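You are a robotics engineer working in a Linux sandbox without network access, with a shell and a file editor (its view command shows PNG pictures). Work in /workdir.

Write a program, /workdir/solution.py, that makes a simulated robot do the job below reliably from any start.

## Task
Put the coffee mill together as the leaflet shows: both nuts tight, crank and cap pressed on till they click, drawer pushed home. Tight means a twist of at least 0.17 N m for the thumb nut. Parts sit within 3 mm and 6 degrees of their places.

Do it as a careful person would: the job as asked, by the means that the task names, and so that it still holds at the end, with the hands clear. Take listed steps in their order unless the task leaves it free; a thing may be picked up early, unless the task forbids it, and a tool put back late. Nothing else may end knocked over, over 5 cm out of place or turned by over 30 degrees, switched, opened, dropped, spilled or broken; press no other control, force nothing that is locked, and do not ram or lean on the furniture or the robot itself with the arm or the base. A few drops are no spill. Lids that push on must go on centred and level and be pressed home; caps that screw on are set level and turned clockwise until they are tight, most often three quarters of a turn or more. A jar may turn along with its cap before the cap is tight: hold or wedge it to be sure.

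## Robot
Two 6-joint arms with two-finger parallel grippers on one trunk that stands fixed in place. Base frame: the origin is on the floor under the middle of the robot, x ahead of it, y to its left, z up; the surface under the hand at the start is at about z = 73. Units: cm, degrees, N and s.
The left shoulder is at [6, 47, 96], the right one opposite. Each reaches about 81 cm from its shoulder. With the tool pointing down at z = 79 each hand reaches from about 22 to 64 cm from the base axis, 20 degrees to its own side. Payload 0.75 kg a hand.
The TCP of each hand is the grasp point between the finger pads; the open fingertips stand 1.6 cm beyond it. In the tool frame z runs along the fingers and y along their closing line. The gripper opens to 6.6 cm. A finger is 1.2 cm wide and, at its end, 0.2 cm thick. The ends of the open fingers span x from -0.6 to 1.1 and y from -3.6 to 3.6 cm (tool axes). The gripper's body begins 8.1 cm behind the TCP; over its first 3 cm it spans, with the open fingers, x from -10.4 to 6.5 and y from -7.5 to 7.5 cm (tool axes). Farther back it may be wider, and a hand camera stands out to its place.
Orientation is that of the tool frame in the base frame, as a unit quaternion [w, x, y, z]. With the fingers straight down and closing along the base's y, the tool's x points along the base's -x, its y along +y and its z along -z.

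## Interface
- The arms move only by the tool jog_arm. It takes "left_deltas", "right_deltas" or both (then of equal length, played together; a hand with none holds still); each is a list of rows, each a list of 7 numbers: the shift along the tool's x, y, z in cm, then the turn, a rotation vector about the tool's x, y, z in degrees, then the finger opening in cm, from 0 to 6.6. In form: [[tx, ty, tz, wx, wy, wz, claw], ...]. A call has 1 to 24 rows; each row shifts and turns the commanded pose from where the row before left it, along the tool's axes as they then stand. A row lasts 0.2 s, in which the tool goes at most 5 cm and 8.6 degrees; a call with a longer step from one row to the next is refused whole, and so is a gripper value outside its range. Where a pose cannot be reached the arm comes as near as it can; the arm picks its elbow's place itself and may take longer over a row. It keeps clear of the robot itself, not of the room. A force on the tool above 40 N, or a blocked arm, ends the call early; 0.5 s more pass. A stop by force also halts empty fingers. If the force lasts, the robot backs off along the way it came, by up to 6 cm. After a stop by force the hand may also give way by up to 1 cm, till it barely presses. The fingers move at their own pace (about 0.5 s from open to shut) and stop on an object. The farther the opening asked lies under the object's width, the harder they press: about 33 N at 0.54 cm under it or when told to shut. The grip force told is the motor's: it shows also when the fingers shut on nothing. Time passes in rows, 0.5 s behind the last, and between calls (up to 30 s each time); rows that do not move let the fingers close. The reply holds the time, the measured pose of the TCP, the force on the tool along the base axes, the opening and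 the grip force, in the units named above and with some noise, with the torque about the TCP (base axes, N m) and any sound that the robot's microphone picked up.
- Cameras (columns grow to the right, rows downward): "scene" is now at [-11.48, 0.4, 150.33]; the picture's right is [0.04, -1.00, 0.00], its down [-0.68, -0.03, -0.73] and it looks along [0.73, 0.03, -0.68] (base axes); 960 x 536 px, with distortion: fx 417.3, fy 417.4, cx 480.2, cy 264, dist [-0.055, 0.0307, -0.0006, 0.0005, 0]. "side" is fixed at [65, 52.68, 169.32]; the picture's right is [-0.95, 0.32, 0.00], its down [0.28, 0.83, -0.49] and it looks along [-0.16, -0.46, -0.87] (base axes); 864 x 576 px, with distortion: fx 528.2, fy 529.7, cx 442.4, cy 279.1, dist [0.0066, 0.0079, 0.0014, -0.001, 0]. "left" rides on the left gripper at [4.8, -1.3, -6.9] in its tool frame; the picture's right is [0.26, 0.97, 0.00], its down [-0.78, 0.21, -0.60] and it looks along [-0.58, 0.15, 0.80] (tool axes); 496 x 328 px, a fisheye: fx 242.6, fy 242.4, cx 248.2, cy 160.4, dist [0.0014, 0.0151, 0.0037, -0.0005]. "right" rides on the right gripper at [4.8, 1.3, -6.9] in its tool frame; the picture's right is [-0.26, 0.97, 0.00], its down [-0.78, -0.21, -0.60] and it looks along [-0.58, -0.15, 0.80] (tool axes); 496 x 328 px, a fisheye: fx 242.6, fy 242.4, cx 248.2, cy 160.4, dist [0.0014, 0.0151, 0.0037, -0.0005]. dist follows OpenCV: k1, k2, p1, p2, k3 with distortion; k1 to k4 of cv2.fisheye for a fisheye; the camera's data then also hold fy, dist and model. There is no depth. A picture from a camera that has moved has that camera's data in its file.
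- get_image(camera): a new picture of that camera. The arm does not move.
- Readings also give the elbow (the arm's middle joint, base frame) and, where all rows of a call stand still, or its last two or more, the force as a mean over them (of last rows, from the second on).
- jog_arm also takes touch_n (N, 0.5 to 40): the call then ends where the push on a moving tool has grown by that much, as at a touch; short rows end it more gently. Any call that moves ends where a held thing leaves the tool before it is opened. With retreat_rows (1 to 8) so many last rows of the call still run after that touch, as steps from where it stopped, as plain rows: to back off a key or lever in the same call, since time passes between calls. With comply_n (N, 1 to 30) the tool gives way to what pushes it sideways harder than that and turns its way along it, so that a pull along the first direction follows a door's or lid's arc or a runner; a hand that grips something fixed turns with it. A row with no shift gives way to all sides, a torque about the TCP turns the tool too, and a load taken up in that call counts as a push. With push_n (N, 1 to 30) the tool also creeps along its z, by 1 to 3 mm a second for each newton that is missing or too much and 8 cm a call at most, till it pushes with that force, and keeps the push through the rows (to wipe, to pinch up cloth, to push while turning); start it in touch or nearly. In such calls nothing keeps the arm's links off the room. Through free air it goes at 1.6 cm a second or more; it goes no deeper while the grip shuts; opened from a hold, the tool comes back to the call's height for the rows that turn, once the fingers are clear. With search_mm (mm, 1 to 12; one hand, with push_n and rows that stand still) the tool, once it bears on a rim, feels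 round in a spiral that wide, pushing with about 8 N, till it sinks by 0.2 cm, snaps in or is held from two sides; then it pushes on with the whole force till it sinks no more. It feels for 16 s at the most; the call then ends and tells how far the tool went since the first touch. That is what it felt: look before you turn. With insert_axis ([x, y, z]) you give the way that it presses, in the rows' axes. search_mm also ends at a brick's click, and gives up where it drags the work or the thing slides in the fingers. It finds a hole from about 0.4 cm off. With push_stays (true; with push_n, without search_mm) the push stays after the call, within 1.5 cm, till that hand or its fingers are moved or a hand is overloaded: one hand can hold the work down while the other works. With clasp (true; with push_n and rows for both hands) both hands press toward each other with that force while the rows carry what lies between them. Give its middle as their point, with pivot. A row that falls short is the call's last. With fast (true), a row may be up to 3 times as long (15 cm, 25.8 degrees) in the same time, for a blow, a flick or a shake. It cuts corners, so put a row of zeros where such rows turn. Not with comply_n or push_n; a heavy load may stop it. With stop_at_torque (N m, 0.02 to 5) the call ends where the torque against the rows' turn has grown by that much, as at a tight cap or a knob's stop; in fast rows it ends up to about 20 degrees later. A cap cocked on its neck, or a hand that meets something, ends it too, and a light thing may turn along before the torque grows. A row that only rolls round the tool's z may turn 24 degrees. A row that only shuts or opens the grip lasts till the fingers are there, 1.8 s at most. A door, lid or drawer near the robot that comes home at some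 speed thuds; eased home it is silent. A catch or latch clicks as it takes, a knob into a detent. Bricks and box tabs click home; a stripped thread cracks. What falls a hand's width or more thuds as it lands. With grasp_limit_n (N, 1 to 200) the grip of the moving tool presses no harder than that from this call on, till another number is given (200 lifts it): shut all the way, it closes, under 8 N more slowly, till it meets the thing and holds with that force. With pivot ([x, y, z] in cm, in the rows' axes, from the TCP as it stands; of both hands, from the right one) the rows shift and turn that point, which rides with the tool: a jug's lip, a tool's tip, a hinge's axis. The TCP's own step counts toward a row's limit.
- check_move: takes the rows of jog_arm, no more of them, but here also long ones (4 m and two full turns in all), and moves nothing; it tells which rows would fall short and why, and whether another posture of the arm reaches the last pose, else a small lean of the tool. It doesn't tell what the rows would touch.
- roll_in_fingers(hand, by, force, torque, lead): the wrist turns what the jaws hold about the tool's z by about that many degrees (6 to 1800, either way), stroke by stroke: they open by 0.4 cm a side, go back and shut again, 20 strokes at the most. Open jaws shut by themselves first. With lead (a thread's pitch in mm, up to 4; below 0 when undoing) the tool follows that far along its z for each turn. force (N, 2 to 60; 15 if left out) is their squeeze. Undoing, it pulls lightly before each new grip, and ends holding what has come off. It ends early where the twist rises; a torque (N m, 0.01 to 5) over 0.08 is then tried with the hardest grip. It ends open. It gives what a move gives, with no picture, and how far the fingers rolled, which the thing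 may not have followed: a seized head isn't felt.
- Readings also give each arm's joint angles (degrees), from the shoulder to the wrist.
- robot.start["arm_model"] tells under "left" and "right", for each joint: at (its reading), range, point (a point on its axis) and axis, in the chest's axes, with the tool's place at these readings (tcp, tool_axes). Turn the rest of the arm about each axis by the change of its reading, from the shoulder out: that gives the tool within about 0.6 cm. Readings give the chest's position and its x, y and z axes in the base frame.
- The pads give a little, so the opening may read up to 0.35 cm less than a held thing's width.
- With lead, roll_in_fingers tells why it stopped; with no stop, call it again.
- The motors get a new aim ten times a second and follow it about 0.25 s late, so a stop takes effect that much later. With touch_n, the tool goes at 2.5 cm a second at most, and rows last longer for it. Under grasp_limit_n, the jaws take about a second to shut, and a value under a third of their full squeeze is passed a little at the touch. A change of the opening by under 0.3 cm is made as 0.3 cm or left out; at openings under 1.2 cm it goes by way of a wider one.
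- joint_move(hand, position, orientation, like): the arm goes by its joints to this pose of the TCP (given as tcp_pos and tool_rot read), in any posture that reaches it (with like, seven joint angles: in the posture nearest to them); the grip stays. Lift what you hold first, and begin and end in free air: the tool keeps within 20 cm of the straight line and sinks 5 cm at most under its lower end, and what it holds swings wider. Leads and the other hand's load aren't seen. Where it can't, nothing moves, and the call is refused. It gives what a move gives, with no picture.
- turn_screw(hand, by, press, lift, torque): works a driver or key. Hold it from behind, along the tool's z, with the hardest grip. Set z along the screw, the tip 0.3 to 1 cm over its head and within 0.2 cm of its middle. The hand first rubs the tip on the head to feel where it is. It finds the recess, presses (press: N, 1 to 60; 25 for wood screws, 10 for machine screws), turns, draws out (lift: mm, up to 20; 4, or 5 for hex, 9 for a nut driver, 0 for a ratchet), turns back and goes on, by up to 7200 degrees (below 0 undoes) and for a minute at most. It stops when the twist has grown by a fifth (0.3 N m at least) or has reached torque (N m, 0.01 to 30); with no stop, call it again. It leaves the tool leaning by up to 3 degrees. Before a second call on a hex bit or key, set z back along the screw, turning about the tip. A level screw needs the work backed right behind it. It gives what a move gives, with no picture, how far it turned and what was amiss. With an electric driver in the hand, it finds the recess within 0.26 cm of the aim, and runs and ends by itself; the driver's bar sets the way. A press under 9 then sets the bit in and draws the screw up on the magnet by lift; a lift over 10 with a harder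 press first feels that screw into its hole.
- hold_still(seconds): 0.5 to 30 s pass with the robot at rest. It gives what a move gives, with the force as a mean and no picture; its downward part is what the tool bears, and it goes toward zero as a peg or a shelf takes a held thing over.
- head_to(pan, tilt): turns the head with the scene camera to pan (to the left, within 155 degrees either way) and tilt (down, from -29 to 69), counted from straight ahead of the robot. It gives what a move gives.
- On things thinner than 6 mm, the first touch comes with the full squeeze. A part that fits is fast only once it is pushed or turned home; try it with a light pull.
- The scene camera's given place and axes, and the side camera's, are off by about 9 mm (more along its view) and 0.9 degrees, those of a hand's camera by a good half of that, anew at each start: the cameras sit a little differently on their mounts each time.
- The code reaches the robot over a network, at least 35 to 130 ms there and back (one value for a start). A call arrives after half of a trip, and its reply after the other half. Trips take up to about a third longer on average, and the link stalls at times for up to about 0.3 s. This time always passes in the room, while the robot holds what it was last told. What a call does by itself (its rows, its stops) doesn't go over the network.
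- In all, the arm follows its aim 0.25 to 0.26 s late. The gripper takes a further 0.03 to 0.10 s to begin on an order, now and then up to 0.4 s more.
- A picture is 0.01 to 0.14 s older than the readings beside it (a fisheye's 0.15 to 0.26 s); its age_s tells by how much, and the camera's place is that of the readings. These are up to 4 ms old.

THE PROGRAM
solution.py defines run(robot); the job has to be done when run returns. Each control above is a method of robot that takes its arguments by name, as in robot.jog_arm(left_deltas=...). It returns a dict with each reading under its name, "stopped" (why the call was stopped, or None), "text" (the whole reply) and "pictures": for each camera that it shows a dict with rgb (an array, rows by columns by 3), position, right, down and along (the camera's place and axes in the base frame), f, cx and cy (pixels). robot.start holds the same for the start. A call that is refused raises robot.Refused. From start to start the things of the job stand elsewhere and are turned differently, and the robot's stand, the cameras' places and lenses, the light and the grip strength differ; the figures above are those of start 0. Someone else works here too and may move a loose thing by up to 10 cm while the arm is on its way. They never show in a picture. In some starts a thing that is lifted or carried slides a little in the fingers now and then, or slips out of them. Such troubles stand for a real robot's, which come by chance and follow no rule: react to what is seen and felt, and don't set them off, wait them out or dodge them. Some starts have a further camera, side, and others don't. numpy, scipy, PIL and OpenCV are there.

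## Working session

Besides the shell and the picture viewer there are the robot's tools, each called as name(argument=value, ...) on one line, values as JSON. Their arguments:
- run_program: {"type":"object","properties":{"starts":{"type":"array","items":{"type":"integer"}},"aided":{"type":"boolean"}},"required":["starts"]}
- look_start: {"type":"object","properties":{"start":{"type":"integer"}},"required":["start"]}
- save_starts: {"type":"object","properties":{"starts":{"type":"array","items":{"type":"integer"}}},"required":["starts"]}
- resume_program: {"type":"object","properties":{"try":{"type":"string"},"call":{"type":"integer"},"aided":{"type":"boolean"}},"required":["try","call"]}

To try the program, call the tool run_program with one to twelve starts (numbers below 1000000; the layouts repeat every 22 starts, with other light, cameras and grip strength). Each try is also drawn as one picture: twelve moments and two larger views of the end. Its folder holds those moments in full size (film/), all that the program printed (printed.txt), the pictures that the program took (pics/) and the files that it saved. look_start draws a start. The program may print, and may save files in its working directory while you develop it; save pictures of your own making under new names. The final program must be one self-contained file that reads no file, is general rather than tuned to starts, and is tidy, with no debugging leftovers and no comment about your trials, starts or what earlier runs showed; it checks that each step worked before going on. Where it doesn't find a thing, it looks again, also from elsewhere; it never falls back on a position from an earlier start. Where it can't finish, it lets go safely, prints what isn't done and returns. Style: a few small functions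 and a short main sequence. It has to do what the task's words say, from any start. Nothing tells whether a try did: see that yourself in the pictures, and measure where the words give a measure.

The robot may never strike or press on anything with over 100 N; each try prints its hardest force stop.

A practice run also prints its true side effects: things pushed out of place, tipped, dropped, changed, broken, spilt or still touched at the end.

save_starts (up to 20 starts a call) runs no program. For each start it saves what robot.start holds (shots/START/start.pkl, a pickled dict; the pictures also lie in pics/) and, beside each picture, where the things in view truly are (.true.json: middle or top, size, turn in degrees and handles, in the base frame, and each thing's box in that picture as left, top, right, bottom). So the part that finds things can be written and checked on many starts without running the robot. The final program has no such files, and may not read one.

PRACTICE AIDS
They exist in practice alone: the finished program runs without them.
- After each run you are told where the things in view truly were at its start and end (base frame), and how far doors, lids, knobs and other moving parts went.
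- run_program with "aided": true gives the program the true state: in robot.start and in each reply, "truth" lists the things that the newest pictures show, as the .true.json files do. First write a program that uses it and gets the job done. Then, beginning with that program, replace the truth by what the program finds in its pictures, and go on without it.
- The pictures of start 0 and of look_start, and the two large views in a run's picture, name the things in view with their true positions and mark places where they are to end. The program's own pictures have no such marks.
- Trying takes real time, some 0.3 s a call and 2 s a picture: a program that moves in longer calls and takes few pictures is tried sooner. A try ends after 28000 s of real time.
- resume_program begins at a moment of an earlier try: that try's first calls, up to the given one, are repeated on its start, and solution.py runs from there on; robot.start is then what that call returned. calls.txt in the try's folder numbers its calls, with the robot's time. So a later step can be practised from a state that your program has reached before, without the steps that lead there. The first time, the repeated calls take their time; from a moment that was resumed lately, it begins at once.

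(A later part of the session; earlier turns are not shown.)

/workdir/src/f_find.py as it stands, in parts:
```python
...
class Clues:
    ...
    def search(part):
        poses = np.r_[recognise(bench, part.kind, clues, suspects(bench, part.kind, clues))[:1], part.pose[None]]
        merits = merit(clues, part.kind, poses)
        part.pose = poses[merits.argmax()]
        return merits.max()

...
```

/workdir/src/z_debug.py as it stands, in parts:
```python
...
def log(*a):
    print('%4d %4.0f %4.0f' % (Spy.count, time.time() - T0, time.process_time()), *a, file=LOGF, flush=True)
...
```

```bash
cd /workdir && ls runs/037_start0 | grep -v "^o_" | head -30; cat > t_tw.py <<'E'
import re,sys,numpy as np
import matplotlib
E
python3 -c "import matplotlib" ; cat plot.py | head -30; sed -n '/CHECKPOINT 4 /,$p' runs/037_start0/log.txt | grep -v "followed" | sed -n '18,95p' | cut -c1-200
```

```text
calls.txt
ck_0.pkl
ck_1.pkl
ck_10.pkl
ck_11.pkl
ck_12.pkl
ck_13.pkl
ck_14.pkl
ck_15.pkl
ck_2.pkl
ck_3.pkl
ck_4.pkl
ck_5.pkl
ck_6.pkl
ck_7.pkl
ck_8.pkl
ck_9.pkl
film
film.png
log.txt
pics
printed.txt
rows.pkl
solution.py
import numpy as np,cv2
def plot(series,w=320,h=240,title=''):
    im=np.full((h,w,3),255,np.uint8);A=np.concatenate([np.asarray(s) for s in series]);lo,hi=A.min(0),A.max(0)+1e-9
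    for s,c in zip(series,[(200,0,0),(0,0,200),(0,150,0),(150,0,150),(0,0,0),(200,150,0)]*3):
        p=((np.asarray(s)-lo)/(hi-lo)*[w-20,-(h-40)]+[10,h-10]).astype(np.int32)
        cv2.polylines(im,[p],False,c,1)
        for u in p:cv2.circle(im,tuple(map(int,u)),1,c,-1)
    cv2.putText(im,f'{title} x {lo[0]:.1f}..{hi[0]:.1f} y {lo[1]:.2f}..{hi[1]:.2f}',(3,14),0,.42,(0,0,0),1);return im
 440  626   89   eased False 5 [-0.18  0.05 -1.91] left [-0.03 -0.18 -1.03 -0.55  0.16  0.08]
 441  627   89    jog r 5 claw 0.0 {'push_n': 20, 'insert_axis': [-0.7849894646856231, 0.013050613408266019, 0.6193716346606837], 'push_stays': True} pos [56.95, -4.46, 83.43] F [-2.1, -1.8, 16.3] M [
 442  633   89    jog l 24 claw 3.4  pos [47.25, 9.43, 112.73] F [-7.2, 10.1, -4.4] M [0.05, 0.21, 0.06] gap 3.41 0.1 
 443  636   89    jog l 11 claw 3.4  pos [50.61, 4.94, 88.57] F [-2.9, 5.2, 2.2] M [0.11, 0.17, 0.15] gap 3.41 0.0 
 444  638   89    jog l 4 claw 3.4  pos [50.54, 4.99, 85.26] F [-8.3, 12.5, 2.9] M [-0.06, 0.03, -0.04] gap 3.41 0.0 
 445  639   90   nut z 0.63 sup 0.74 true [-4.5  4.4  9.4] tilt 0 yaw -41.0 err [0.06 0.04 0.03] mill [-0.02  0.03  1.06]
 446  640   90    jog l 1 claw 3.4  pos [50.65, 4.85, 85.08] F [-9.3, 12.6, 1.2] M [-0.16, -0.1, -0.16] gap 3.41 0.0 
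 447  641   90    jog l 1 claw 3.4  pos [50.64, 4.93, 84.65] F [3.8, -6.1, 1.6] M [0.1, 0.14, 0.1] gap 3.41 0.0 
 447  641   90   eased True 2 [ 0.15 -0.01 -0.31] left [ 0.08  0.07  0.25 -0.13 -0.28  0.14]
 448  649   90    jog l 22 claw 0.0  pos [51.48, 5.44, 85.45] F [-10.7, 3.6, -2.2] M [-0.12, -0.22, 0.24] gap 2.36 32.8 
 449  655   90    jog l 22 claw 3.4  pos [50.68, 4.94, 84.97] F [-10.9, 14.3, 0.6] M [-0.09, -0.06, -0.14] gap 3.44 0.0 
 450  662   90    jog l 22 claw 0.0  pos [51.49, 5.4, 85.74] F [-11.6, 5.0, 1.6] M [0.04, -0.3, 0.16] gap 2.39 32.7 
 451  668   90    jog l 23 claw 3.4  pos [50.76, 4.92, 84.99] F [-8.7, 12.9, 0.6] M [-0.09, -0.12, -0.15] gap 3.38 0.2 
 452  675   90    jog l 22 claw 0.0  pos [51.48, 5.34, 85.66] F [-10.6, 5.0, -1.0] M [-0.22, -0.17, 0.2] gap 2.36 32.7 
 453  681   90    jog l 22 claw 3.4  pos [50.76, 5.03, 84.94] F [-9.5, 13.8, 1.4] M [-0.11, -0.11, -0.13] gap 3.35 0.0 
 454  688   90    jog l 22 claw 0.0  pos [51.45, 5.29, 85.76] F [-9.0, 3.0, -2.0] M [-0.29, -0.14, 0.23] gap 2.33 32.6 
 455  694   90    jog l 22 claw 3.4  pos [50.73, 5.01, 85.0] F [-10.1, 13.5, 1.4] M [-0.1, -0.11, -0.14] gap 3.44 0.1 
 456  701   90    jog l 22 claw 0.0  pos [51.5, 5.4, 85.8] F [-8.6, 2.4, -0.5] M [-0.07, -0.24, 0.17] gap 2.36 33.4 
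 457  707   90    jog l 23 claw 3.4  pos [50.77, 5.01, 84.83] F [-9.3, 13.5, 1.6] M [-0.15, -0.07, -0.14] gap 3.35 0.0 
 458  708   90   nut z 0.47 sup 0.75 true [-4.5  4.4  9.2] tilt 0 yaw 40.0 err [0.06 0.04 0.07] mill [-0.01  0.05  1.06]
 459  716   90    jog l 21 claw 0.0  pos [51.46, 5.38, 85.65] F [-7.7, 1.5, -1.6] M [-0.25, -0.16, 0.19] gap 2.39 32.6 
 460  721   90    jog l 22 claw 3.4  pos [50.69, 5.08, 84.8] F [-9.4, 13.7, 1.4] M [-0.07, -0.18, -0.17] gap 3.38 0.0 
 461  728   90    jog l 21 claw 0.0  pos [51.49, 5.44, 85.55] F [-9.2, 4.0, -0.4] M [-0.23, -0.16, 0.22] gap 2.36 32.9 
 462  734   90    jog l 22 claw 3.4  pos [50.75, 5.04, 84.82] F [-9.8, 14.3, 0.8] M [-0.11, -0.07, -0.16] gap 3.44 0.1 
 463  741   90    jog l 21 claw 0.0  pos [51.47, 5.37, 85.56] F [-10.3, 4.6, -2.1] M [-0.26, -0.33, 0.19] gap 2.33 33.1 
 464  748   90    jog l 23 claw 3.4  pos [50.61, 5.18, 84.73] F [-10.2, 14.2, 1.4] M [-0.15, -0.12, -0.14] gap 3.44 0.0 
 465  754   90    jog l 21 claw 0.0  pos [51.48, 5.49, 85.54] F [-12.2, 5.4, 0.8] M [-0.18, -0.23, 0.17] gap 2.39 33.2 
 466  761   90    jog l 23 claw 3.4  pos [50.74, 5.05, 84.75] F [-9.4, 13.6, 0.9] M [-0.08, -0.15, -0.17] gap 3.38 0.1 
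 467  769   90    jog l 21 claw 0.0  pos [51.44, 5.39, 85.6] F [-10.2, 3.6, -0.5] M [-0.22, -0.18, 0.2] gap 2.36 33.1 
 468  775   90    jog l 22 claw 3.4  pos [50.65, 5.07, 84.73] F [-8.3, 13.5, 0.7] M [-0.14, -0.09, -0.16] gap 3.35 0.1 
 469  776   90   nut z 0.29 sup 0.73 true [-4.4  4.5  9. ] tilt 0 yaw 114.0 err [-0.02 -0.04  0.09] mill [-0.02  0.1   0.95]
 470  784   91    jog l 21 claw 0.0  pos [51.46, 5.53, 85.54] F [-9.0, 3.3, -0.8] M [-0.26, -0.18, 0.2] gap 2.33 32.4 
 471  793   91    jog l 22 claw 3.4  pos [50.69, 5.12, 84.6] F [-9.1, 14.4, 1.6] M [-0.11, -0.14, -0.15] gap 3.44 0.0 
 472  802   91    jog l 21 claw 0.0  pos [51.47, 5.52, 85.41] F [-10.0, 4.6, -0.3] M [-0.23, -0.1, 0.2] gap 2.36 32.9 
 473  810   91    jog l 22 claw 3.4  pos [50.7, 5.21, 84.64] F [-7.3, 10.4, 1.5] M [-0.07, -0.06, -0.06] gap 3.44 0.1 
 474  819   91    jog l 21 claw 0.0  pos [51.45, 5.53, 85.45] F [-10.3, 4.2, -0.9] M [-0.14, -0.19, 0.21] gap 2.39 32.8 
 475  828   91    jog l 23 claw 3.4  pos [50.73, 5.17, 84.59] F [-9.3, 13.9, 1.4] M [-0.11, -0.14, -0.1] gap 3.38 0.0 
 476  837   91    jog l 21 claw 0.0  pos [51.45, 5.48, 85.41] F [-10.8, 5.1, -0.8] M [-0.2, -0.11, 0.17] gap 2.36 33.3 
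 477  845   91    jog l 22 claw 3.4  pos [50.71, 5.08, 84.63] F [-9.8, 13.5, 1.0] M [-0.12, -0.13, -0.16] gap 3.35 0.0 
 478  854   91    jog l 21 claw 0.0  pos [51.44, 5.5, 85.41] F [-10.4, 5.0, 0.9] M [-0.12, -0.29, 0.2] gap 2.33 32.9 
 479  862   91    jog l 23 claw 3.4  pos [50.7, 5.08, 84.65] F [-10.4, 13.4, 0.5] M [-0.1, -0.19, -0.18] gap 3.44 0.0 
 480  863   91   nut z 0.11 sup 0.73 true [-4.4  4.5  8.9] tilt 0 yaw -165.0 err [-0.02 -0.04  0.01] mill [-0.03  0.16  0.9 ]
 481  873   91    jog l 22 claw 0.0  pos [51.46, 5.54, 85.44] F [-9.8, 4.8, 0.7] M [-0.21, -0.19, 0.2] gap 2.36 33.0 
 482  881   91    jog l 21 claw 3.4  pos [50.69, 5.18, 84.34] F [-10.1, 14.7, 1.2] M [-0.1, -0.1, -0.14] gap 3.38 0.1 
 483  889   91    jog l 22 claw 0.0  pos [51.48, 5.55, 85.12] F [-9.5, 4.0, -0.8] M [-0.26, -0.17, 0.21] gap 2.39 33.1 
 484  895   91    jog l 21 claw 3.4  pos [50.66, 5.26, 84.37] F [-8.9, 13.2, 0.0] M [-0.1, -0.07, -0.08] gap 3.38 0.1 
 485  902   91    jog l 22 claw 0.0  pos [51.48, 5.7, 85.24] F [-12.2, 5.1, 1.7] M [-0.21, -0.09, 0.36] gap 2.33 32.8 
 486  907   91    jog l 21 claw 3.4  pos [50.67, 5.16, 84.43] F [-10.6, 13.0, 0.6] M [-0.1, -0.14, -0.15] gap 3.44 0.0 
 487  914   91    jog l 22 claw 0.0  pos [51.48, 5.57, 85.28] F [-10.5, 5.0, 1.0] M [-0.06, -0.04, 0.27] gap 2.33 32.8 
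 488  919   91    jog l 21 claw 3.4  pos [50.62, 5.27, 84.34] F [-10.1, 13.7, 1.1] M [-0.06, -0.15, -0.17] gap 3.44 0.0 
 489  925   91    jog l 22 claw 0.0  pos [51.48, 5.67, 85.23] F [-13.3, 7.2, 2.3] M [-0.12, -0.11, 0.38] gap 2.33 32.8 
 490  930   91    jog l 21 claw 3.4  pos [50.68, 5.14, 84.3] F [-8.8, 14.2, 1.6] M [-0.09, -0.16, -0.15] gap 3.44 0.0 
 491  931   91   nut z 0.05 sup 0.75 true [-4.4  4.4  8.8] tilt 0 yaw -105.0 err [-0.04  0.04  0.04] mill [-0.04  0.21  1.03]
 492  938   91    jog l 22 claw 0.0  pos [51.5, 5.73, 85.18] F [-11.9, 5.7, 1.3] M [-0.14, -0.08, 0.38] gap 2.33 32.9 
 493  943   91    jog l 21 claw 3.4  pos [50.65, 5.15, 84.24] F [-10.0, 13.8, 1.6] M [-0.09, -0.16, -0.15] gap 3.44 0.0 
 494  950   91    jog l 22 claw 0.0  pos [51.49, 5.68, 85.14] F [-11.8, 6.3, 0.3] M [-0.18, -0.14, 0.41] gap 2.33 32.7 
 495  955   91    jog l 21 claw 3.4  pos [50.7, 5.15, 84.26] F [-8.0, 14.5, 1.3] M [-0.06, -0.17, -0.17] gap 3.44 0.1 
 496  962   91    jog l 22 claw 0.0  pos [51.54, 5.76, 85.16] F [-12.5, 5.7, 0.1] M [-0.13, -0.19, 0.38] gap 2.33 32.7 
 497  967   91    jog l 21 claw 3.4  pos [50.6, 5.19, 84.2] F [-8.7, 13.5, 1.4] M [-0.1, -0.12, -0.16] gap 3.44 0.2 
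 498  975   91    jog l 22 claw 0.0  pos [51.55, 5.81, 85.1] F [-6.1, 3.2, 1.5] M [-0.01, -0.03, 0.23] gap 2.33 33.1 
 499  980   91    jog l 21 claw 3.4  pos [50.6, 5.03, 84.36] F [-9.1, 12.9, 1.9] M [-0.09, -0.14, -0.12] gap 3.44 0.0 
 500  988   91    jog l 22 claw 0.0  pos [51.52, 5.69, 85.19] F [-13.5, 7.8, 1.5] M [-0.11, -0.19, 0.32] gap 2.33 32.7 
 501  995   91    jog l 21 claw 3.4  pos [50.6, 5.11, 84.31] F [-9.5, 14.2, 1.7] M [-0.12, -0.09, -0.17] gap 3.44 0.2 
 502  995   92   nut z 0.04 sup 0.76 true [-4.5  4.4  8.8] tilt 0 yaw -107.0 err [0.07 0.04 0.04] mill [-0.01  0.22  0.91]
 503 1002   92    jog l 22 claw 0.0  pos [51.55, 5.76, 85.2] F [-11.9, 5.6, 0.5] M [-0.15, -0.15, 0.34] gap 2.33 33.2 
 504 1007   92    jog l 21 claw 3.4  pos [50.62, 5.13, 84.3] F [-9.8, 13.8, 1.4] M [-0.08, -0.13, -0.13] gap 3.44 0.1 
 505 1014   92    jog l 22 claw 0.0  pos [51.56, 5.83, 85.13] F [-11.8, 6.1, -0.4] M [-0.16, -0.15, 0.33] gap 2.33 33.3 
 506 1019   92    jog l 21 claw 3.4  pos [50.65, 5.17, 84.38] F [-9.3, 14.5, 0.9] M [-0.14, -0.11, -0.21] gap 3.44 0.2 
 507 1026   92    jog l 22 claw 0.0  pos [51.56, 5.75, 85.2] F [-12.3, 5.9, -0.2] M [-0.14, -0.2, 0.26] gap 2.36 33.5 
 508 1031   92    jog l 21 claw 3.4  pos [50.69, 5.19, 84.3] F [-9.4, 13.6, 1.3] M [-0.06, -0.17, -0.17] gap 3.44 0.0 
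 509 1037   92    jog l 22 claw 0.0  pos [51.56, 5.8, 85.15] F [-11.8, 5.2, 0.6] M [-0.15, -0.15, 0.32] gap 2.36 33.4 
 510 1043   92    jog l 21 claw 3.4  pos [50.6, 5.14, 84.32] F [-9.5, 13.1, 0.9] M [-0.11, -0.09, -0.16] gap 3.35 0.0 
 511 1045   92    jog l 6 claw 3.4  pos [50.57, 5.04, 88.2] F [2.9, -2.5, -4.8] M [-0.1, -0.18, -0.12] gap 3.35 0.1 
 512 1047   92    jog r 7 claw 0.0  pos [56.79, -4.87, 84.1] F [16.9, 8.7, -6.2] M [-0.06, -0.18, -0.14] gap 0.0 26.1 
 512 1047   92 TROUBLE in screw_down the thumb nut did not come tight
 512 1047   92 > recover 
 513 1047   92    jog l 2 claw 3.4  pos [50.55, 4.94, 88.4] F [5.0, -6.7, 0.6] M [0.21, 0.01, 0.13] gap 3.35 0.0 
 514 1047   92    jog l 2 claw 3.35  pos [50.55, 4.94, 88.39] F [3.9, -6.9, 0.7] M [0.21, 0.02, 0.16] gap 3.35 0.0 Traceback (most recent call last):
  File "<string>", line 1, in <module>
    import matplotlib
ModuleNotFoundError: No module named 'matplotlib'
```

```bash
cd /workdir && cat > t_tw.py <<'E'
import re,sys,numpy as np
def series(run):
    out=[];cur=None
    for l in open(f'runs/{run}/log.txt'):
        w=l.split()
        if 'CHECKPOINT' in l: ck=w[4];cur=None
        if '> screw_down' in l: cur=dict(ck=ck,call=w[0],tw=[],nut=[],side=None,hold=None,end='ok');out.append(cur)
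        if cur is None: continue
        if '> recover' in l: cur=None;continue
        if 'TROUBLE' in l: cur['end']=l.split('screw_down')[-1].strip()[:60]
        m=re.search(r'jog (\w) (\d+) claw ([\d.]+) (\{.*\})? pos (\[.*?\]) F (\[.*?\]) M (\[.*?\]) gap ([\d.]+) ([\d.]+)',l)
        if m and m[4] and 'push_n' in m[4]: cur['hold']=(m[1],eval(m[6]))
        elif m and cur['hold'] and m[1]!=cur['hold'][0] and m[3]=='0.0': cur['tw'].append((eval(m[7])[2],float(m[8]),float(m[9]),int(m[2])));cur['side']=m[1]
        m=re.search(r'nut z +([-\d.]+).*true \[(.*?)\] tilt (\d+) yaw ([-\d.]+).*mill \[(.*?)\]',l)
        if m: cur['nut'].append((float(m[1]),m[2].split()[2],float(m[4]),m[5].split()))
    return out
if __name__=='__main__':
  for r in sys.argv[1:]:
    seen=set()
    for c in series(r):
        if c['ck'] in seen: print('   again',c['call'],c['end'][:50],len(c['tw']),c['nut'][-1:] );continue
        seen.add(c['ck']);t=np.array(c['tw'])
        print(r,'ck',c['ck'],c['side'],'rows',int(np.median(t[:,3])),'grip %.0f'%np.median(t[:,2]),'hold',c['hold'][1],c['end'])
        print('   M',' '.join('%d'%round(100*x) for x in t[:,0]))
        print('   nut',' '.join('%.2f/%d'%(n[0],n[2]) for n in c['nut']),'mill',c['nut'][0][3],c['nut'][-1][3])
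E
python3 t_tw.py 037_start{0,11,12,13,14,15}
```

```text
037_start0 ck 4 l rows 22 grip 33 hold [-2.1, -1.8, 16.3] the thumb nut did not come tight
   M 24 16 20 23 17 19 22 19 17 20 20 20 21 17 20 20 21 36 27 38 38 41 38 23 32 34 33 26 32
   nut 0.63/-41 0.47/40 0.29/114 0.11/-165 0.05/-105 0.04/-107 mill ['-0.02', '0.03', '1.06'] ['-0.01', '0.22', '0.91']
   again 522 the thumb nut did not come tight 29 [(0.05, '8.8', -110.0, ['0.07', '0.29', '0.63'])]
   again 611 the thumb nut did not come tight 29 [(0.05, '8.8', -113.0, ['0.1', '0.32', '0.11'])]
   again 703 the thumb nut did not come tight 29 [(0.05, '8.8', -116.0, ['0.13', '0.35', '-0.59'])]
   again 793 the thumb nut did not come tight 29 [(0.05, '8.8', -118.0, ['0.23', '0.31', '-1.7'])]
037_start0 ck 6 r rows 8 grip 33 hold [-7.8, 5.7, 19.9] ok
   M 12 13 13 9 12 13 15 10 14 6 10 13 15 11 16 10 11 19 13 11 12 11 14 12 12 12 11 9 11 14 12 14 15 13 11 9 12 9 12 9 8 10 11 14 13 21 12 13 10 15 19 13 12 11 13 9 8 14 14 11 11 7 5 7 7 11 11 11 9 17 34 39 35
   nut 0.72/-92 0.65/108 0.62/-46 0.58/164 0.56/9 0.50/-150 0.47/49 0.41/-105 0.36/103 0.31/-51 0.28/151 0.23/-11 0.19/-166 0.14/43 0.08/-108 mill ['0.22', '0.15', '-2.52'] ['0.22', '-0.5', '-6.13']
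037_start11 ck 4 l rows 19 grip 33 hold [-5.2, -2.5, 18.5] the thumb nut did not come tight
   M 13 21 21 19 23 18 17 21 19 21 19 19 16 23 20 22 21 23 20 18 35 26 30 34 32 33 36 30 30 39 34 39 44 36 41
   nut 0.68/-129 0.51/62 0.38/-97 0.23/90 0.11/-70 0.07/-165 0.07/-169 mill ['-0.04', '0.07', '0.87'] ['-0.03', '0.14', '-0.99']
   again 488 the thumb nut did not come tight 35 [(0.07, '8.8', 173.0, ['-0.35', '0.72', '-4.22'])]
   again 597 the thumb nut did not come tight 33 [(0.07, '8.8', 164.0, ['-0.63', '1.31', '-6.82'])]
   again 708 the thumb nut did not come tight 33 [(0.07, '8.8', 159.0, ['-0.53', '2.09', '-7.6'])]
   again 829 the thumb nut did not come tight 30 [(0.02, '8.8', 148.0, ['-0.59', '2.7', '-7.72'])]
037_start11 ck 6 r rows 9 grip 33 hold [-12.6, 9.5, 18.3] ok
   M 18 16 19 17 19 22 28 17 21 20 19 19 22 25 19 23 22 24 19 22 20 25 24 20 27 23 25 26 22 25 24 28 22 26 25 25 25 25 28 22 29 24 26 21 27 40 38 44 49 38 46
   nut 0.69/-149 0.62/-26 0.55/98 0.49/-140 0.42/-16 0.36/103 0.26/-136 0.22/-12 0.15/111 0.09/-127 0.07/-179 mill ['-0.7', '2.59', '-9.28'] ['0.01', '2.', '-6.72']
037_start12 ck 4 l rows 14 grip 33 hold [-4.7, -3.6, 16.0] ok
   M 12 21 15 19 5 22 18 18 19 22 21 19 24 24 20 20 7 22 15 21 14 21 23 23 26 22 6 19 21 21 17 21 8 28 36 59 24 56 29 23 39 59
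   nut 0.65/-176 0.47/-107 0.30/-16 0.12/72 0.05/113 mill ['0.11', '-0.11', '0.87'] ['0.31', '-0.37', '-0.11']
037_start12 ck 6 r rows 8 grip 33 hold [-4.0, 4.2, 20.0] the right arm was stopped: stopped in row 8 (right hand): th
   M 19 18 16 16 14 17 16 17 14 14 16 13 17 17 16 14 15 18 13 16 13 24 19 18 23 11 24 14 13 15 18 14 13 16 16 19 12 12 16 14 17 26 16 21 27 13 14 14 15 13 14 16 20 21 19 18 26 25 26 15 28 18 19 19 21 19 23 19 19 35 52 -13
   nut 0.74/122 0.70/-39 0.65/168 0.58/17 0.55/-135 0.51/73 0.48/-86 0.41/115 0.40/-41 0.34/166 0.30/10 0.24/-149 0.18/54 0.16/-98 0.11/116 mill ['0.2', '-0.24', '-1.12'] ['1.17', '-1.12', '4.53']
   again 821 the right arm was stopped: stopped in row 5 (right 6 [(0.13, '9.1', 115.0, ['1.06', '-1.1', '4.23'])]
037_start13 ck 4 l rows 23 grip 33 hold [3.3, 2.2, 16.3] the thumb nut did not come tight
   M 21 20 15 23 21 20 19 18 22 22 18 20 19 14 19 25 24 20 22 26 21 28 28 29 28 34 30 23 31 23 33 25 25 22 21
   nut 0.70/-10 0.56/-170 0.42/48 0.28/-102 0.13/105 0.08/-99 0.09/-100 mill ['-0.19', '0.04', '-0.02'] ['-0.36', '0.21', '-1.14']
   again 619 the thumb nut did not come tight 51 [(0.09, '8.8', -103.0, ['-0.4', '0.38', '-2.87'])]
   again 817 the thumb nut did not come tight 56 [(0.08, '8.8', -104.0, ['-0.56', '0.61', '-4.51'])]
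   again 1030 the thumb nut did not come tight 63 [(0.07, '8.8', -110.0, ['-0.56', '1.01', '-5.92'])]
   again 1264 the thumb nut did not come tight 33 [(0.09, '8.8', -111.0, ['-0.64', '1.17', '-7.29'])]
037_start13 ck 6 r rows 10 grip 33 hold [-10.4, 8.2, 18.4] the right arm was stopped: stopped in row 5 (right hand): th
   M 5 7 2 2 5 4 -6
   nut 0.75/59 0.63/-106 mill ['-0.37', '1.25', '-6.88'] ['-0.28', '1.15', '-6.75']
   again 1573 the thumb nut did not come tight 75 [(0.49, '1.', -106.0, ['0.4', '0.55', '-3.79'])]
   again 1778 the thumb nut did not come tight 90 [(0.4, '1.', -69.0, ['1.37', '-1.44', '2.53'])]
   again 2126 the right arm was stopped: stopped in row 2 (left  11 [(0.65, '1.', -46.0, ['1.26', '-1.51', '4.32'])]
   again 2181 the right arm was stopped: stopped in row 3 (right 4 [(0.55, '1.', -48.0, ['1.25', '-1.47', '3.97'])]
037_start14 ck 4 l rows 23 grip 33 hold [-7.2, -3.8, 17.1] the left arm was stopped: stopped in row 23 (left hand): the
   M 11 14 19 10 14 16 21 11 12 15 18 16 18 12 14 12 13 19 -14
   nut 0.69/57 0.53/164 0.37/-76 0.19/20 mill ['0.04', '-0.21', '0.58'] ['0.22', '-0.18', '-0.18']
   again 502 the left arm was stopped: stopped in row 18 (left  3 [(0.1, '8.8', -9.0, ['0.28', '-0.11', '-0.14'])]
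   again 536 the left arm was stopped: stopped in row 15 (left  2 [(0.07, '8.8', -10.0, ['0.45', '-0.05', '-0.3'])]
   again 572 the left arm was stopped: stopped in row 15 (left  1 [(-0.01, '8.8', -9.0, ['0.58', '0.12', '0.41'])]
   again 601 the left arm was stopped: stopped in row 13 (left  2 [(0.09, '8.8', -9.0, ['0.52', '0.09', '0.91'])]
037_start15 ck 4 l rows 20 grip 33 hold [-6.8, -2.8, 16.9] ok
   M 21 19 23 23 22 26 20 20 19 20 21 23 23 18 24 21 22 20 25 20 23 48 52 56
   nut 0.67/-33 0.55/164 0.40/0 0.25/-152 0.12/54 mill ['0.', '0.07', '0.12'] ['0.04', '0.22', '1.27']
037_start15 ck 6 r rows 8 grip 33 hold [-8.0, 7.4, 19.0] ok
   M 19 25 24 25 23 23 23 22 22 21 22 27 22 25 18 22 26 18 20 14 21 25 14 14 25 24 24 21 23 24 10 20 23 18 21 20 24 20 26 22 26 19 21 20 22 21 23 23 25 25 24 21 21 20 33 25 33 28 35 35 38 29 34 37 35 41 30 24 32 41 38 26 43 39 41 42 48
   nut 0.65/-21 0.58/140 0.54/-56 0.47/108 0.43/-90 0.37/71 0.31/-127 0.26/35 0.20/-164 0.15/-2 0.10/161 0.05/-37 0.04/-57 0.04/-58 0.04/-60 0.04/-62 mill ['0.15', '0.19', '2.05'] ['0.39', '-0.62', '1.56']
```

```bash
cd /workdir && python3 t_tw.py 037_start{16,17,18,19,20,21} | grep -v again; grep -l stop_at_torque runs/*/solution.py x*.py old/* 2>/dev/null | head
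```

```text
037_start16 ck 4 l rows 24 grip 33 hold [0.8, -0.1, 15.5] ok
   M 23 19 23 19 16 24 5 17 26 21 17 19 23 20 16 27 20 17 17 18 32 48 37 50 53 49
   nut 0.67/91 0.51/165 0.34/-116 0.15/-41 0.07/53 mill ['-0.1', '-0.', '0.19'] ['-0.06', '-0.05', '0.39']
037_start16 ck 6 r rows 7 grip 33 hold [-8.2, 7.1, 18.6] ok
   M 31 28 30 30 24 29 30 26 28 28 26 26 28 26 32 26 29 29 27 26 27 28 29 32 27 25 30 31 28 30 31 34 30 25 26 25 31 23 22 31 33 35 26 23 27 29 29 27 28 32 29 33 28 26 25 29 24 27 32 28 31 34 15 33 26 31 30 33 32 33 32 46 42 38 44 43 46 43 48 37 47 43 41 45 47 42 45 24 47 52 42 54 50
   nut 0.64/-78 0.79/114 0.89/-37 0.71/168 0.81/20 0.94/-132 0.44/77 0.38/-74 0.35/137 0.30/-12 0.27/-161 0.23/48 0.18/-101 0.14/109 0.09/-40 0.07/-110 0.08/-111 0.08/-112 0.07/-114 mill ['0.08', '-0.12', '0.24'] ['0.69', '-1.25', '3.4']
037_start17 ck 4 l rows 23 grip 33 hold [-5.2, -2.8, 16.2] ok
   M 23 25 20 26 21 22 18 21 21 24 20 18 21 19 25 23 27 38 35 32 40 38 44 41 41 45 46
   nut 0.61/-173 0.46/-103 0.30/-24 0.13/50 0.05/125 0.05/123 mill ['-0.1', '0.33', '0.53'] ['0.08', '0.54', '1.62']
037_start17 ck 6 r rows 7 grip 33 hold [-11.9, 12.3, 19.7] the right arm was stopped: stopped in row 7 (right hand): th
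   M 30 27 27 29 30 31 28 28 31 31 29 28 30 27 31 28 25 25 23 32 21 28 23 26 23 29 29 30 29 30 32 26 20 24 31 33 17 27 26 28 25 30 20 29 24 26 29 30 22 22 23 27 30 28 27 29 32 28 29 30 29 28 30 31 29 30 28 27 33 27 34 40 -19
   nut 0.68/47 0.63/-104 0.60/102 0.57/-56 0.53/143 0.47/-13 0.44/-162 0.40/49 0.35/-100 0.31/110 0.28/-39 0.22/170 0.17/20 0.14/-130 0.09/83 mill ['0.16', '0.41', '0.23'] ['1.14', '-0.42', '4.49']
037_start18 ck 4 l rows 23 grip 33 hold [-4.9, -3.4, 16.3] ok
   M 18 21 17 14 18 11 14 20 14 12 17 17 17 15 19 18 21 40 39 38
   nut 0.68/-85 0.52/-10 0.33/71 0.15/152 mill ['-0.08', '0.05', '-0.03'] ['-0.09', '0.13', '-0.19']
037_start18 ck 6 r rows 8 grip 33 hold [-0.1, 0.7, 17.5] the thumb nut did not come tight
   M 14 17 16 15 12 11 17 14 18 13 15 14 15 15 17 15 13 17 16 19 15 16 12 14 17 16 14 12 12 17 11 16 16 17 15 16 12 14 18 10 15 18 17 14 17 12 14 12 19 15 12 17 18 13 11 17 15 18 14 13 15 14 21 16 17 13 14 14 21 37 20 17 24 21 23 19 22 27 24 22 32 23 26 20 27 30 28 31 28 26 22 27 29 30 26 28 30 30 28 34 32 34 33 30 38 34 33 27 29 35 34 31 36
   nut 0.73/-12 0.65/-167 0.61/35 0.56/-128 0.52/77 0.48/-74 0.44/130 0.39/-29 0.35/171 0.28/17 0.29/-139 0.21/63 0.16/-95 0.11/110 0.07/-37 0.12/-45 0.09/-46 0.07/-47 0.07/-48 0.06/-49 0.07/-50 0.07/-51 0.08/-52 mill ['-0.07', '0.1', '-0.85'] ['0.42', '-0.71', '0.39']
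037_start19 ck 4 l rows 23 grip 33 hold [-6.1, -2.2, 18.5] ok
   M 20 10 18 18 17 17 18 16 21 15 20 20 19 17 15 19 30 38 42 37 44
   nut 0.68/-178 0.49/-106 0.31/-27 0.14/47 0.09/151 mill ['-0.02', '0.03', '0.35'] ['-0.', '0.05', '0.31']
037_start19 ck 6 r rows 7 grip 33 hold [-2.3, 2.7, 19.0] ok
   M 20 23 23 18 24 25 22 27 25 21 27 27 21 25 22 15 22 21 19 20 29 23 24 25 24 28 26 23 27 27 22 26 24 25 23 26 28 25 31 26 25 22 23 29 21 25 19 24 27 26 28 25 24 26 29 26 26 24 27 28 26 14 26 24 28 23 28 25 20 24 29 41 25 23 22 20 23 21 24 26 37 29 27 16 21 31 34 24 48 54 44
   nut 0.71/-19 0.62/-180 0.56/21 0.51/-134 0.47/76 0.42/-75 0.44/136 0.39/-13 0.36/-162 0.32/47 0.26/-103 0.23/107 0.17/-41 0.13/170 0.10/22 0.18/-45 0.06/-49 0.26/-51 0.18/-69 mill ['0.16', '-0.13', '-0.01'] ['0.7', '-1.24', '4.09']
037_start20 ck 4 l rows 14 grip 30 hold [-8.0, -6.5, 20.7] ok
   M 27 21 15 19 23 21 25 24 22 20 22 27 19 24 22 23 23 21 24 19 25 16 21 20 25 23 49 49 50
   nut 0.69/-106 0.57/-152 0.45/153 0.35/116 0.25/65 0.14/13 mill ['-0.06', '0.24', '-0.88'] ['0.2', '0.81', '-1.14']
037_start20 ck 6 r rows 11 grip 30 hold [-4.5, 4.5, 16.7] ok
   M 20 20 20 20 18 22 26 19 19 21 23 22 21 18 19 25 23 16 19 18 26 22 21 22 18 22 21 19 20 21 23 21 17 18 22 26 25 20 22 45 38 39 40 33 27 13 31 55 21 44 69
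   nut 0.65/9 0.57/86 0.51/168 0.43/-112 0.36/-35 0.28/45 0.20/124 0.13/-154 0.23/-69 0.25/-88 0.30/-72 mill ['0.44', '0.71', '-0.97'] ['0.72', '-0.47', '-0.71']
037_start21 ck 4 l rows 14 grip 33 hold [-12.0, -6.8, 21.0] ok
   M 16 15 19 21 20 15 14 14 13 21 16 16 14 16 16 17 18 19 13 11 17 12 -18 16 13 22 18 19 23 24 28 26 27 32 29 31 31 34 37 33 38 37
   nut 0.69/0 0.57/-54 0.46/-112 0.33/-175 0.22/126 0.11/64 0.08/-38 0.08/-41 0.08/-44 mill ['-0.07', '0.01', '-0.22'] ['0.64', '0.57', '-3.34']
037_start21 ck 6 r rows 9 grip 33 hold [-4.7, 4.9, 17.7] the right arm was stopped: stopped in row 9 (right hand): th
   M 12 21 21 24 22 23 26 24 24 24 24 27 25 14 24 26 27 27 14 25 25 28 24 29 25 29 28 26 28 26 28 25 25 27 26 29 27 25 32 29 29 29 29 25 28 41 28 42 44 47 25 19 23 12
   nut 0.73/154 0.61/-83 0.58/40 0.51/161 0.43/-77 0.34/47 0.30/174 0.20/-64 0.14/58 0.10/-178 -0.02/116 mill ['0.68', '0.54', '-4.15'] ['1.53', '-1.43', '0.98']
runs/016_start6/solution.py
runs/022_start2/solution.py
runs/022_start6/solution.py
runs/023_start11/solution.py
runs/023_start2/solution.py
runs/023_start6/solution.py
runs/023_start9/solution.py
runs/024_start2/solution.py
runs/025_start2/solution.py
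runs/026_start2/solution.py
```

```bash
cd /workdir && for r in runs/02[2-6]* runs/016*; do n=$(grep -c "stop_at_torque" $r/log.txt 2>/dev/null); echo $r $n; done; grep -l "screw_down\|def stroke" runs/*/solution.py | tr '\n' ' '; grep -h "stop_at_torque" runs/026_start2/log.txt | cut -c1-330 | head -40
```

```text
runs/022_start2 0
runs/022_start6 90
runs/023_start11 0
runs/023_start2 0
runs/023_start6 0
runs/023_start9 0
runs/024_start2 32
runs/025_start2 14
runs/026_start2 90
runs/016_start6 5
runs/022_start2/solution.py runs/022_start6/solution.py runs/023_start11/solution.py runs/023_start2/solution.py runs/023_start6/solution.py runs/023_start9/solution.py runs/024_start2/solution.py runs/025_start2/solution.py runs/026_start2/solution.py runs/027_start2/solution.py runs/028_start2/solution.py runs/029_start2/solution.py runs/030_start2/solution.py runs/031_start2/solution.py runs/032_start2/solution.py runs/033_start2/solution.py runs/034_start0/solution.py runs/034_start1/solution.py runs/034_start10/solution.py runs/034_start2/solution.py runs/034_start3/solution.py runs/034_start4/solution.py runs/034_start5/solution.py runs/034_start6/solution.py runs/034_start7/solution.py runs/034_start8/solution.py runs/034_start9/solution.py runs/035_start11/solution.py runs/035_start12/solution.py runs/035_start13/solution.py runs/035_start14/solution.py runs/035_start15/solution.py runs/035_start16/solution.py runs/035_start17/solution.py runs/035_start18/solution.py runs/035_start19/solution.py runs/035_start20/solution.py runs/035_start21/solution.py runs/036_start0/solution.py runs/036_start1/solution.py runs/036_start10/solution.py runs/036_start2/solution.py runs/036_start3/solution.py runs/036_start4/solution.py runs/036_start5/solution.py runs/036_start6/solution.py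 runs/036_start7/solution.py runs/036_start8/solution.py runs/036_start9/solution.py runs/037_start0/solution.py runs/037_start11/solution.py runs/037_start12/solution.py runs/037_start13/solution.py runs/037_start14/solution.py runs/037_start15/solution.py runs/037_start16/solution.py runs/037_start17/solution.py runs/037_start18/solution.py runs/037_start19/solution.py runs/037_start20/solution.py runs/037_start21/solution.py  398   28    jog r 7 claw 0.0 {'stop_at_torque': 0.15} pos [58.68, -3.94, 84.01] F [4.8, 1.9, -6.5] M [0.02, -0.12, 0.23] gap 2.37 33.2 
 400   36    jog r 7 claw 0.0 {'stop_at_torque': 0.15} pos [58.74, -3.98, 84.06] F [5.2, 2.7, -6.8] M [0.11, -0.04, 0.3] gap 2.37 33.2 
 402   44    jog r 7 claw 0.0 {'stop_at_torque': 0.15} pos [58.75, -4.03, 84.04] F [5.0, 1.7, -5.4] M [0.0, 0.0, 0.31] gap 2.37 33.1 
 404   52    jog r 7 claw 0.0 {'stop_at_torque': 0.15} pos [58.74, -4.02, 84.03] F [2.9, 1.9, -6.0] M [0.02, 0.02, 0.25] gap 2.37 32.7 
 406   59    jog r 7 claw 0.0 {'stop_at_torque': 0.15} pos [58.74, -4.05, 84.06] F [2.5, 0.3, -4.9] M [-0.08, 0.03, 0.26] gap 2.37 33.6 
 408   66    jog r 7 claw 0.0 {'stop_at_torque': 0.15} pos [58.78, -4.05, 84.02] F [1.4, -1.2, -3.4] M [-0.03, 0.06, 0.21] gap 2.37 33.0 
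 411   75    jog r 7 claw 0.0 {'stop_at_torque': 0.15} pos [58.92, -4.0, 83.99] F [1.9, -0.6, -5.8] M [0.07, -0.05, 0.27] gap 2.34 32.4 
 413   82    jog r 7 claw 0.0 {'stop_at_torque': 0.15} pos [58.88, -4.04, 83.87] F [6.6, 2.7, -8.4] M [0.13, -0.05, 0.27] gap 2.34 33.5 
 415   90    jog r 7 claw 0.0 {'stop_at_torque': 0.15} pos [58.9, -4.06, 83.9] F [3.6, 2.5, -6.9] M [0.22, -0.1, 0.24] gap 2.34 32.7 
 417   98    jog r 7 claw 0.0 {'stop_at_torque': 0.15} pos [58.9, -4.04, 83.91] F [3.7, 1.1, -7.4] M [0.22, -0.01, 0.21] gap 2.34 32.5 
 419  106    jog r 7 claw 0.0 {'stop_at_torque': 0.15} pos [58.93, -4.02, 83.93] F [8.3, 4.5, -7.8] M [0.08, -0.07, 0.28] gap 2.34 32.7 
 421  113    jog r 7 claw 0.0 {'stop_at_torque': 0.15} pos [58.98, -4.02, 83.96] F [3.7, 0.0, -5.5] M [0.02, -0.04, 0.26] gap 2.34 32.7 
 424  122    jog r 7 claw 0.0 {'stop_at_torque': 0.15} pos [58.96, -4.09, 83.86] F [3.1, 0.2, -4.2] M [-0.06, -0.05, 0.23] gap 2.34 33.0 
 426  129    jog r 7 claw 0.0 {'stop_at_torque': 0.15} pos [58.97, -4.04, 83.92] F [6.4, 2.1, -6.4] M [0.06, -0.05, 0.23] gap 2.34 33.2 
 428  136    jog r 7 claw 0.0 {'stop_at_torque': 0.15} pos [58.96, -4.07, 83.88] F [4.2, 3.0, -6.0] M [0.01, -0.05, 0.27] gap 2.34 32.7 
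 430  144    jog r 7 claw 0.0 {'stop_at_torque': 0.15} pos [58.94, -4.08, 83.85] F [5.9, 3.5, -7.2] M [0.01, 0.03, 0.3] gap 2.34 32.7 
 432  153    jog r 7 claw 0.0 {'stop_at_torque': 0.15} pos [58.94, -4.08, 83.89] F [5.5, 1.6, -6.0] M [0.02, 0.01, 0.25] gap 2.34 32.6 
 434  160    jog r 7 claw 0.0 {'stop_at_torque': 0.15} pos [59.0, -4.01, 83.92] F [6.1, 2.9, -6.3] M [0.03, -0.06, 0.27] gap 2.34 33.4 
 437  169    jog r 7 claw 0.0 {'stop_at_torque': 0.15} pos [58.97, -4.05, 83.87] F [4.7, 2.9, -6.5] M [0.03, -0.09, 0.24] gap 2.34 32.6 
 439  176    jog r 7 claw 0.0 {'stop_at_torque': 0.15} pos [59.0, -4.02, 83.85] F [5.3, 2.1, -6.0] M [-0.09, 0.1, 0.23] gap 2.34 32.9 
 441  183    jog r 7 claw 0.0 {'stop_at_torque': 0.15} pos [59.02, -4.05, 83.84] F [7.4, 4.0, -7.1] M [0.0, -0.12, 0.24] gap 2.34 33.0 
 443  190    jog r 7 claw 0.0 {'stop_at_torque': 0.15} pos [59.01, -4.04, 83.85] F [7.4, 4.9, -6.4] M [0.07, 0.0, 0.26] gap 2.34 33.3 
 445  197    jog r 7 claw 0.0 {'stop_at_torque': 0.15} pos [59.06, -4.03, 83.9] F [10.2, 5.6, -7.5] M [0.03, 0.0, 0.29] gap 2.37 33.3 
 447  204    jog r 7 claw 0.0 {'stop_at_torque': 0.15} pos [59.02, -4.08, 83.79] F [5.3, 2.1, -5.2] M [-0.05, -0.05, 0.23] gap 2.37 32.7 
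 450  213    jog r 7 claw 0.0 {'stop_at_torque': 0.15} pos [59.03, -4.05, 83.83] F [8.8, 4.9, -6.7] M [-0.06, 0.02, 0.27] gap 2.37 33.0 
 452  220    jog r 7 claw 0.0 {'stop_at_torque': 0.15} pos [58.99, -4.11, 83.8] F [4.9, 1.2, -5.8] M [0.01, 0.05, 0.27] gap 2.37 33.2 
 454  227    jog r 7 claw 0.0 {'stop_at_torque': 0.15} pos [59.05, -4.14, 83.77] F [0.2, -1.3, -4.2] M [0.09, 0.05, 0.13] gap 2.37 32.5 
 456  233    jog r 7 claw 0.0 {'stop_at_torque': 0.15} pos [59.06, -4.09, 83.87] F [6.3, 1.1, -6.7] M [0.08, 0.01, 0.25] gap 2.37 32.6 
 458  241    jog r 7 claw 0.0 {'stop_at_torque': 0.15} pos [59.05, -4.1, 83.85] F [5.8, 2.0, -6.7] M [0.06, -0.03, 0.31] gap 2.37 33.0 
 460  249    jog r 7 claw 0.0 {'stop_at_torque': 0.15} pos [59.07, -4.11, 83.77] F [4.1, 0.8, -6.9] M [0.1, 0.01, 0.24] gap 2.37 32.6 
 463  257    jog r 7 claw 0.0 {'stop_at_torque': 0.15} pos [59.06, -4.15, 83.73] F [4.8, 0.4, -5.8] M [-0.05, 0.06, 0.25] gap 2.37 32.9 
 465  264    jog r 7 claw 0.0 {'stop_at_torque': 0.15} pos [59.07, -4.16, 83.78] F [7.3, 3.1, -6.3] M [-0.1, 0.03, 0.25] gap 2.37 32.7 
 467  272    jog r 7 claw 0.0 {'stop_at_torque': 0.15} pos [59.1, -4.14, 83.69] F [5.1, 1.6, -8.0] M [0.04, 0.0, 0.28] gap 2.37 32.7 
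 469  280    jog r 7 claw 0.0 {'stop_at_torque': 0.15} pos [59.09, -4.14, 83.79] F [5.5, 3.1, -7.4] M [0.11, -0.01, 0.29] gap 2.37 33.2 
 471  288    jog r 7 claw 0.0 {'stop_at_torque': 0.15} pos [59.06, -4.17, 83.83] F [4.9, 1.2, -4.9] M [-0.04, 0.02, 0.26] gap 2.37 32.8 
 473  296    jog r 7 claw 0.0 {'stop_at_torque': 0.15} pos [59.1, -4.17, 83.77] F [3.1, 0.3, -5.5] M [0.01, 0.03, 0.28] gap 2.37 33.0 
 476  306    jog r 7 claw 0.0 {'stop_at_torque': 0.15} pos [59.11, -4.17, 83.78] F [3.9, 0.5, -5.5] M [0.11, 0.06, 0.25] gap 2.37 33.2 
 478  312    jog r 7 claw 0.0 {'stop_at_torque': 0.15} pos [59.14, -4.19, 83.63] F [2.7, -0.9, -4.2] M [0.02, 0.0, 0.24] gap 2.34 34.0 
 480  319    jog r 7 claw 0.0 {'stop_at_torque': 0.15} pos [59.14, -4.17, 83.69] F [7.4, 3.5, -6.8] M [0.01, 0.09, 0.25] gap 2.34 33.6 
 482  326    jog r 7 claw 0.0 {'stop_at_torque': 0.15} pos [59.15, -4.18, 83.67] F [4.8, 0.9, -5.4] M [-0.11, 0.01, 0.25] gap 2.34 33.0 
```

```bash
cd /workdir && sed -n '/CHECKPOINT 4 /,$p' runs/037_start14/log.txt | sed -n '30,130p' | cut -c1-190 | grep -A1 "claw 0.0\|claw 3.4" | grep followed | cut -c18-170 | head -50
```

```text
 followed left q [-33.  53.  51. -36.  66.  83.] miss [-0.27  0.32 -0.59 -0.67 -0.16 -0.44] [-0.05 -0.49  0.12]
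 followed left q [-55.  57.  45.  37.  73. -88.] miss [-0.13  0.19 -0.26  0.37  0.24 -0.16] [-0.   -0.03  0.01]
 followed left q [-33.  54.  51. -36.  67.  83.] miss [-0.26  0.03 -0.06 -0.5  -0.49 -0.41] [-0.06 -0.39  0.1 ]
 followed left q [-55.  57.  44.  37.  73. -88.] miss [-0.03 -0.36  0.75  0.43 -0.27 -0.12] [-0.01  0.13  0.04]
 followed left q [-33.  54.  51. -36.  67.  83.] miss [-0.14 -0.09  0.11 -0.55 -0.39 -0.03] [-0.05 -0.27  0.14]
 followed left q [-55.  57.  44.  37.  73. -88.] miss [ 0.02 -0.39  0.71  0.3  -0.17 -0.11] [-0.01  0.16  0.07]
 followed left q [-33.  53.  51. -36.  66.  83.] miss [-0.15  0.3  -0.62 -0.57  0.2  -0.22] [-0.06 -0.34  0.14]
 followed left q [-55.  57.  44.  37.  73. -88.] miss [-0.01 -0.1   0.38  0.32 -0.05  0.03] [ 0.    0.12 -0.05]
 followed left q [-33.  54.  50. -36.  67.  82.] miss [-0.2  -0.15  0.38 -0.66 -0.69  0.11] [-0.09 -0.33  0.07]
 followed left q [-55.  57.  44.  37.  73. -88.] miss [0.11 0.03 0.22 0.36 0.15 0.1 ] [ 0.09  0.25 -0.09]
 followed left q [-33.  54.  51. -36.  66.  83.] miss [-0.1  -0.08 -0.41 -0.5   0.24 -0.23] [-0.04 -0.28  0.4 ]
 followed left q [-55.  57.  44.  36.  73. -88.] miss [ 0.01 -0.33  1.05  0.62 -0.47 -0.16] [ 0.02  0.22 -0.12]
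 followed left q [-33.  54.  51. -36.  66.  83.] miss [-0.12 -0.1  -0.38 -0.53  0.19 -0.3 ] [-0.05 -0.3   0.41]
 followed left q [-55.  58.  42.  37.  74. -88.] miss [ 0.13 -0.79  2.08  0.54 -1.15 -0.54] [ 0.02  0.35 -0.22]
 followed left q [-33.  54.  51. -36.  66.  83.] miss [-0.21 -0.15 -0.77 -0.69  0.51 -0.04] [-0.08 -0.47  0.71]
 followed left q [-55.  57.  44.  36.  73. -88.] miss [ 0.04 -0.1   0.98  0.59 -0.38 -0.15] [ 0.01  0.28 -0.33]
 followed left q [-33.  53.  51. -36.  66.  83.] miss [-0.23  0.36 -0.65 -0.41  0.11 -0.03] [-0.06 -0.38  0.07]
 followed left q [-55.  57.  44.  37.  73. -88.] miss [ 0.14  0.04  0.61  0.4  -0.3  -0.01] [ 0.1   0.27 -0.3 ]
 followed left q [-33.  54.  50. -36.  67.  83.] miss [-0.25 -0.27  0.4  -0.7  -0.72 -0.24] [-0.11 -0.39  0.19]
 followed left q [-55.  57.  44.  37.  73. -88.] miss [ 0.14 -0.15  0.81  0.31 -0.1  -0.17] [ 0.02  0.35 -0.23]
 followed left q [-33.  54.  50. -36.  67.  83.] miss [-0.05 -0.21  0.18 -0.45 -0.45 -0.19] [ 0.03 -0.19  0.21]
 followed left q [-55.  57.  45.  37.  72. -88.] miss [0.12 0.29 0.14 0.43 0.1  0.3 ] [ 0.11  0.27 -0.3 ]
 followed left q [-33.  54.  51. -36.  67.  83.] miss [-0.17  0.03 -0.55 -0.58  0.09 -0.22] [-0.02 -0.39  0.38]
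 followed left q [-54.  57.  44.  36.  72. -88.] miss [ 0.01 -0.16  0.85  0.71 -0.14  0.07] [ 0.02  0.3  -0.17]
 followed left q [-33.  55.  50. -36.  67.  83.] miss [-0.19 -0.34 -0.24 -1.12 -0.13  0.37] [-0.05 -0.53  0.69]
 followed left q [-55.  57.  44.  37.  73. -88.] miss [ 0.14 -0.19  1.02  0.44 -0.35  0.08] [ 0.05  0.35 -0.28]
 followed left q [-33.  54.  50. -36.  67.  82.] miss [-0.32  0.12 -0.03 -0.84 -0.58  0.46] [-0.12 -0.52  0.05]
 followed left q [-55.  57.  44.  37.  72. -88.] miss [ 0.15 -0.1   0.94  0.46 -0.22 -0.38] [ 0.05  0.39 -0.33]
 followed left q [-33.  54.  51. -36.  67.  83.] miss [-0.36  0.27 -0.78 -0.79  0.17 -0.09] [-0.15 -0.61  0.3 ]
 followed left q [-55.  57.  44.  37.  72. -88.] miss [ 0.17 -0.31  1.04  0.33 -0.12  0.12] [ 0.02  0.42 -0.19]
```

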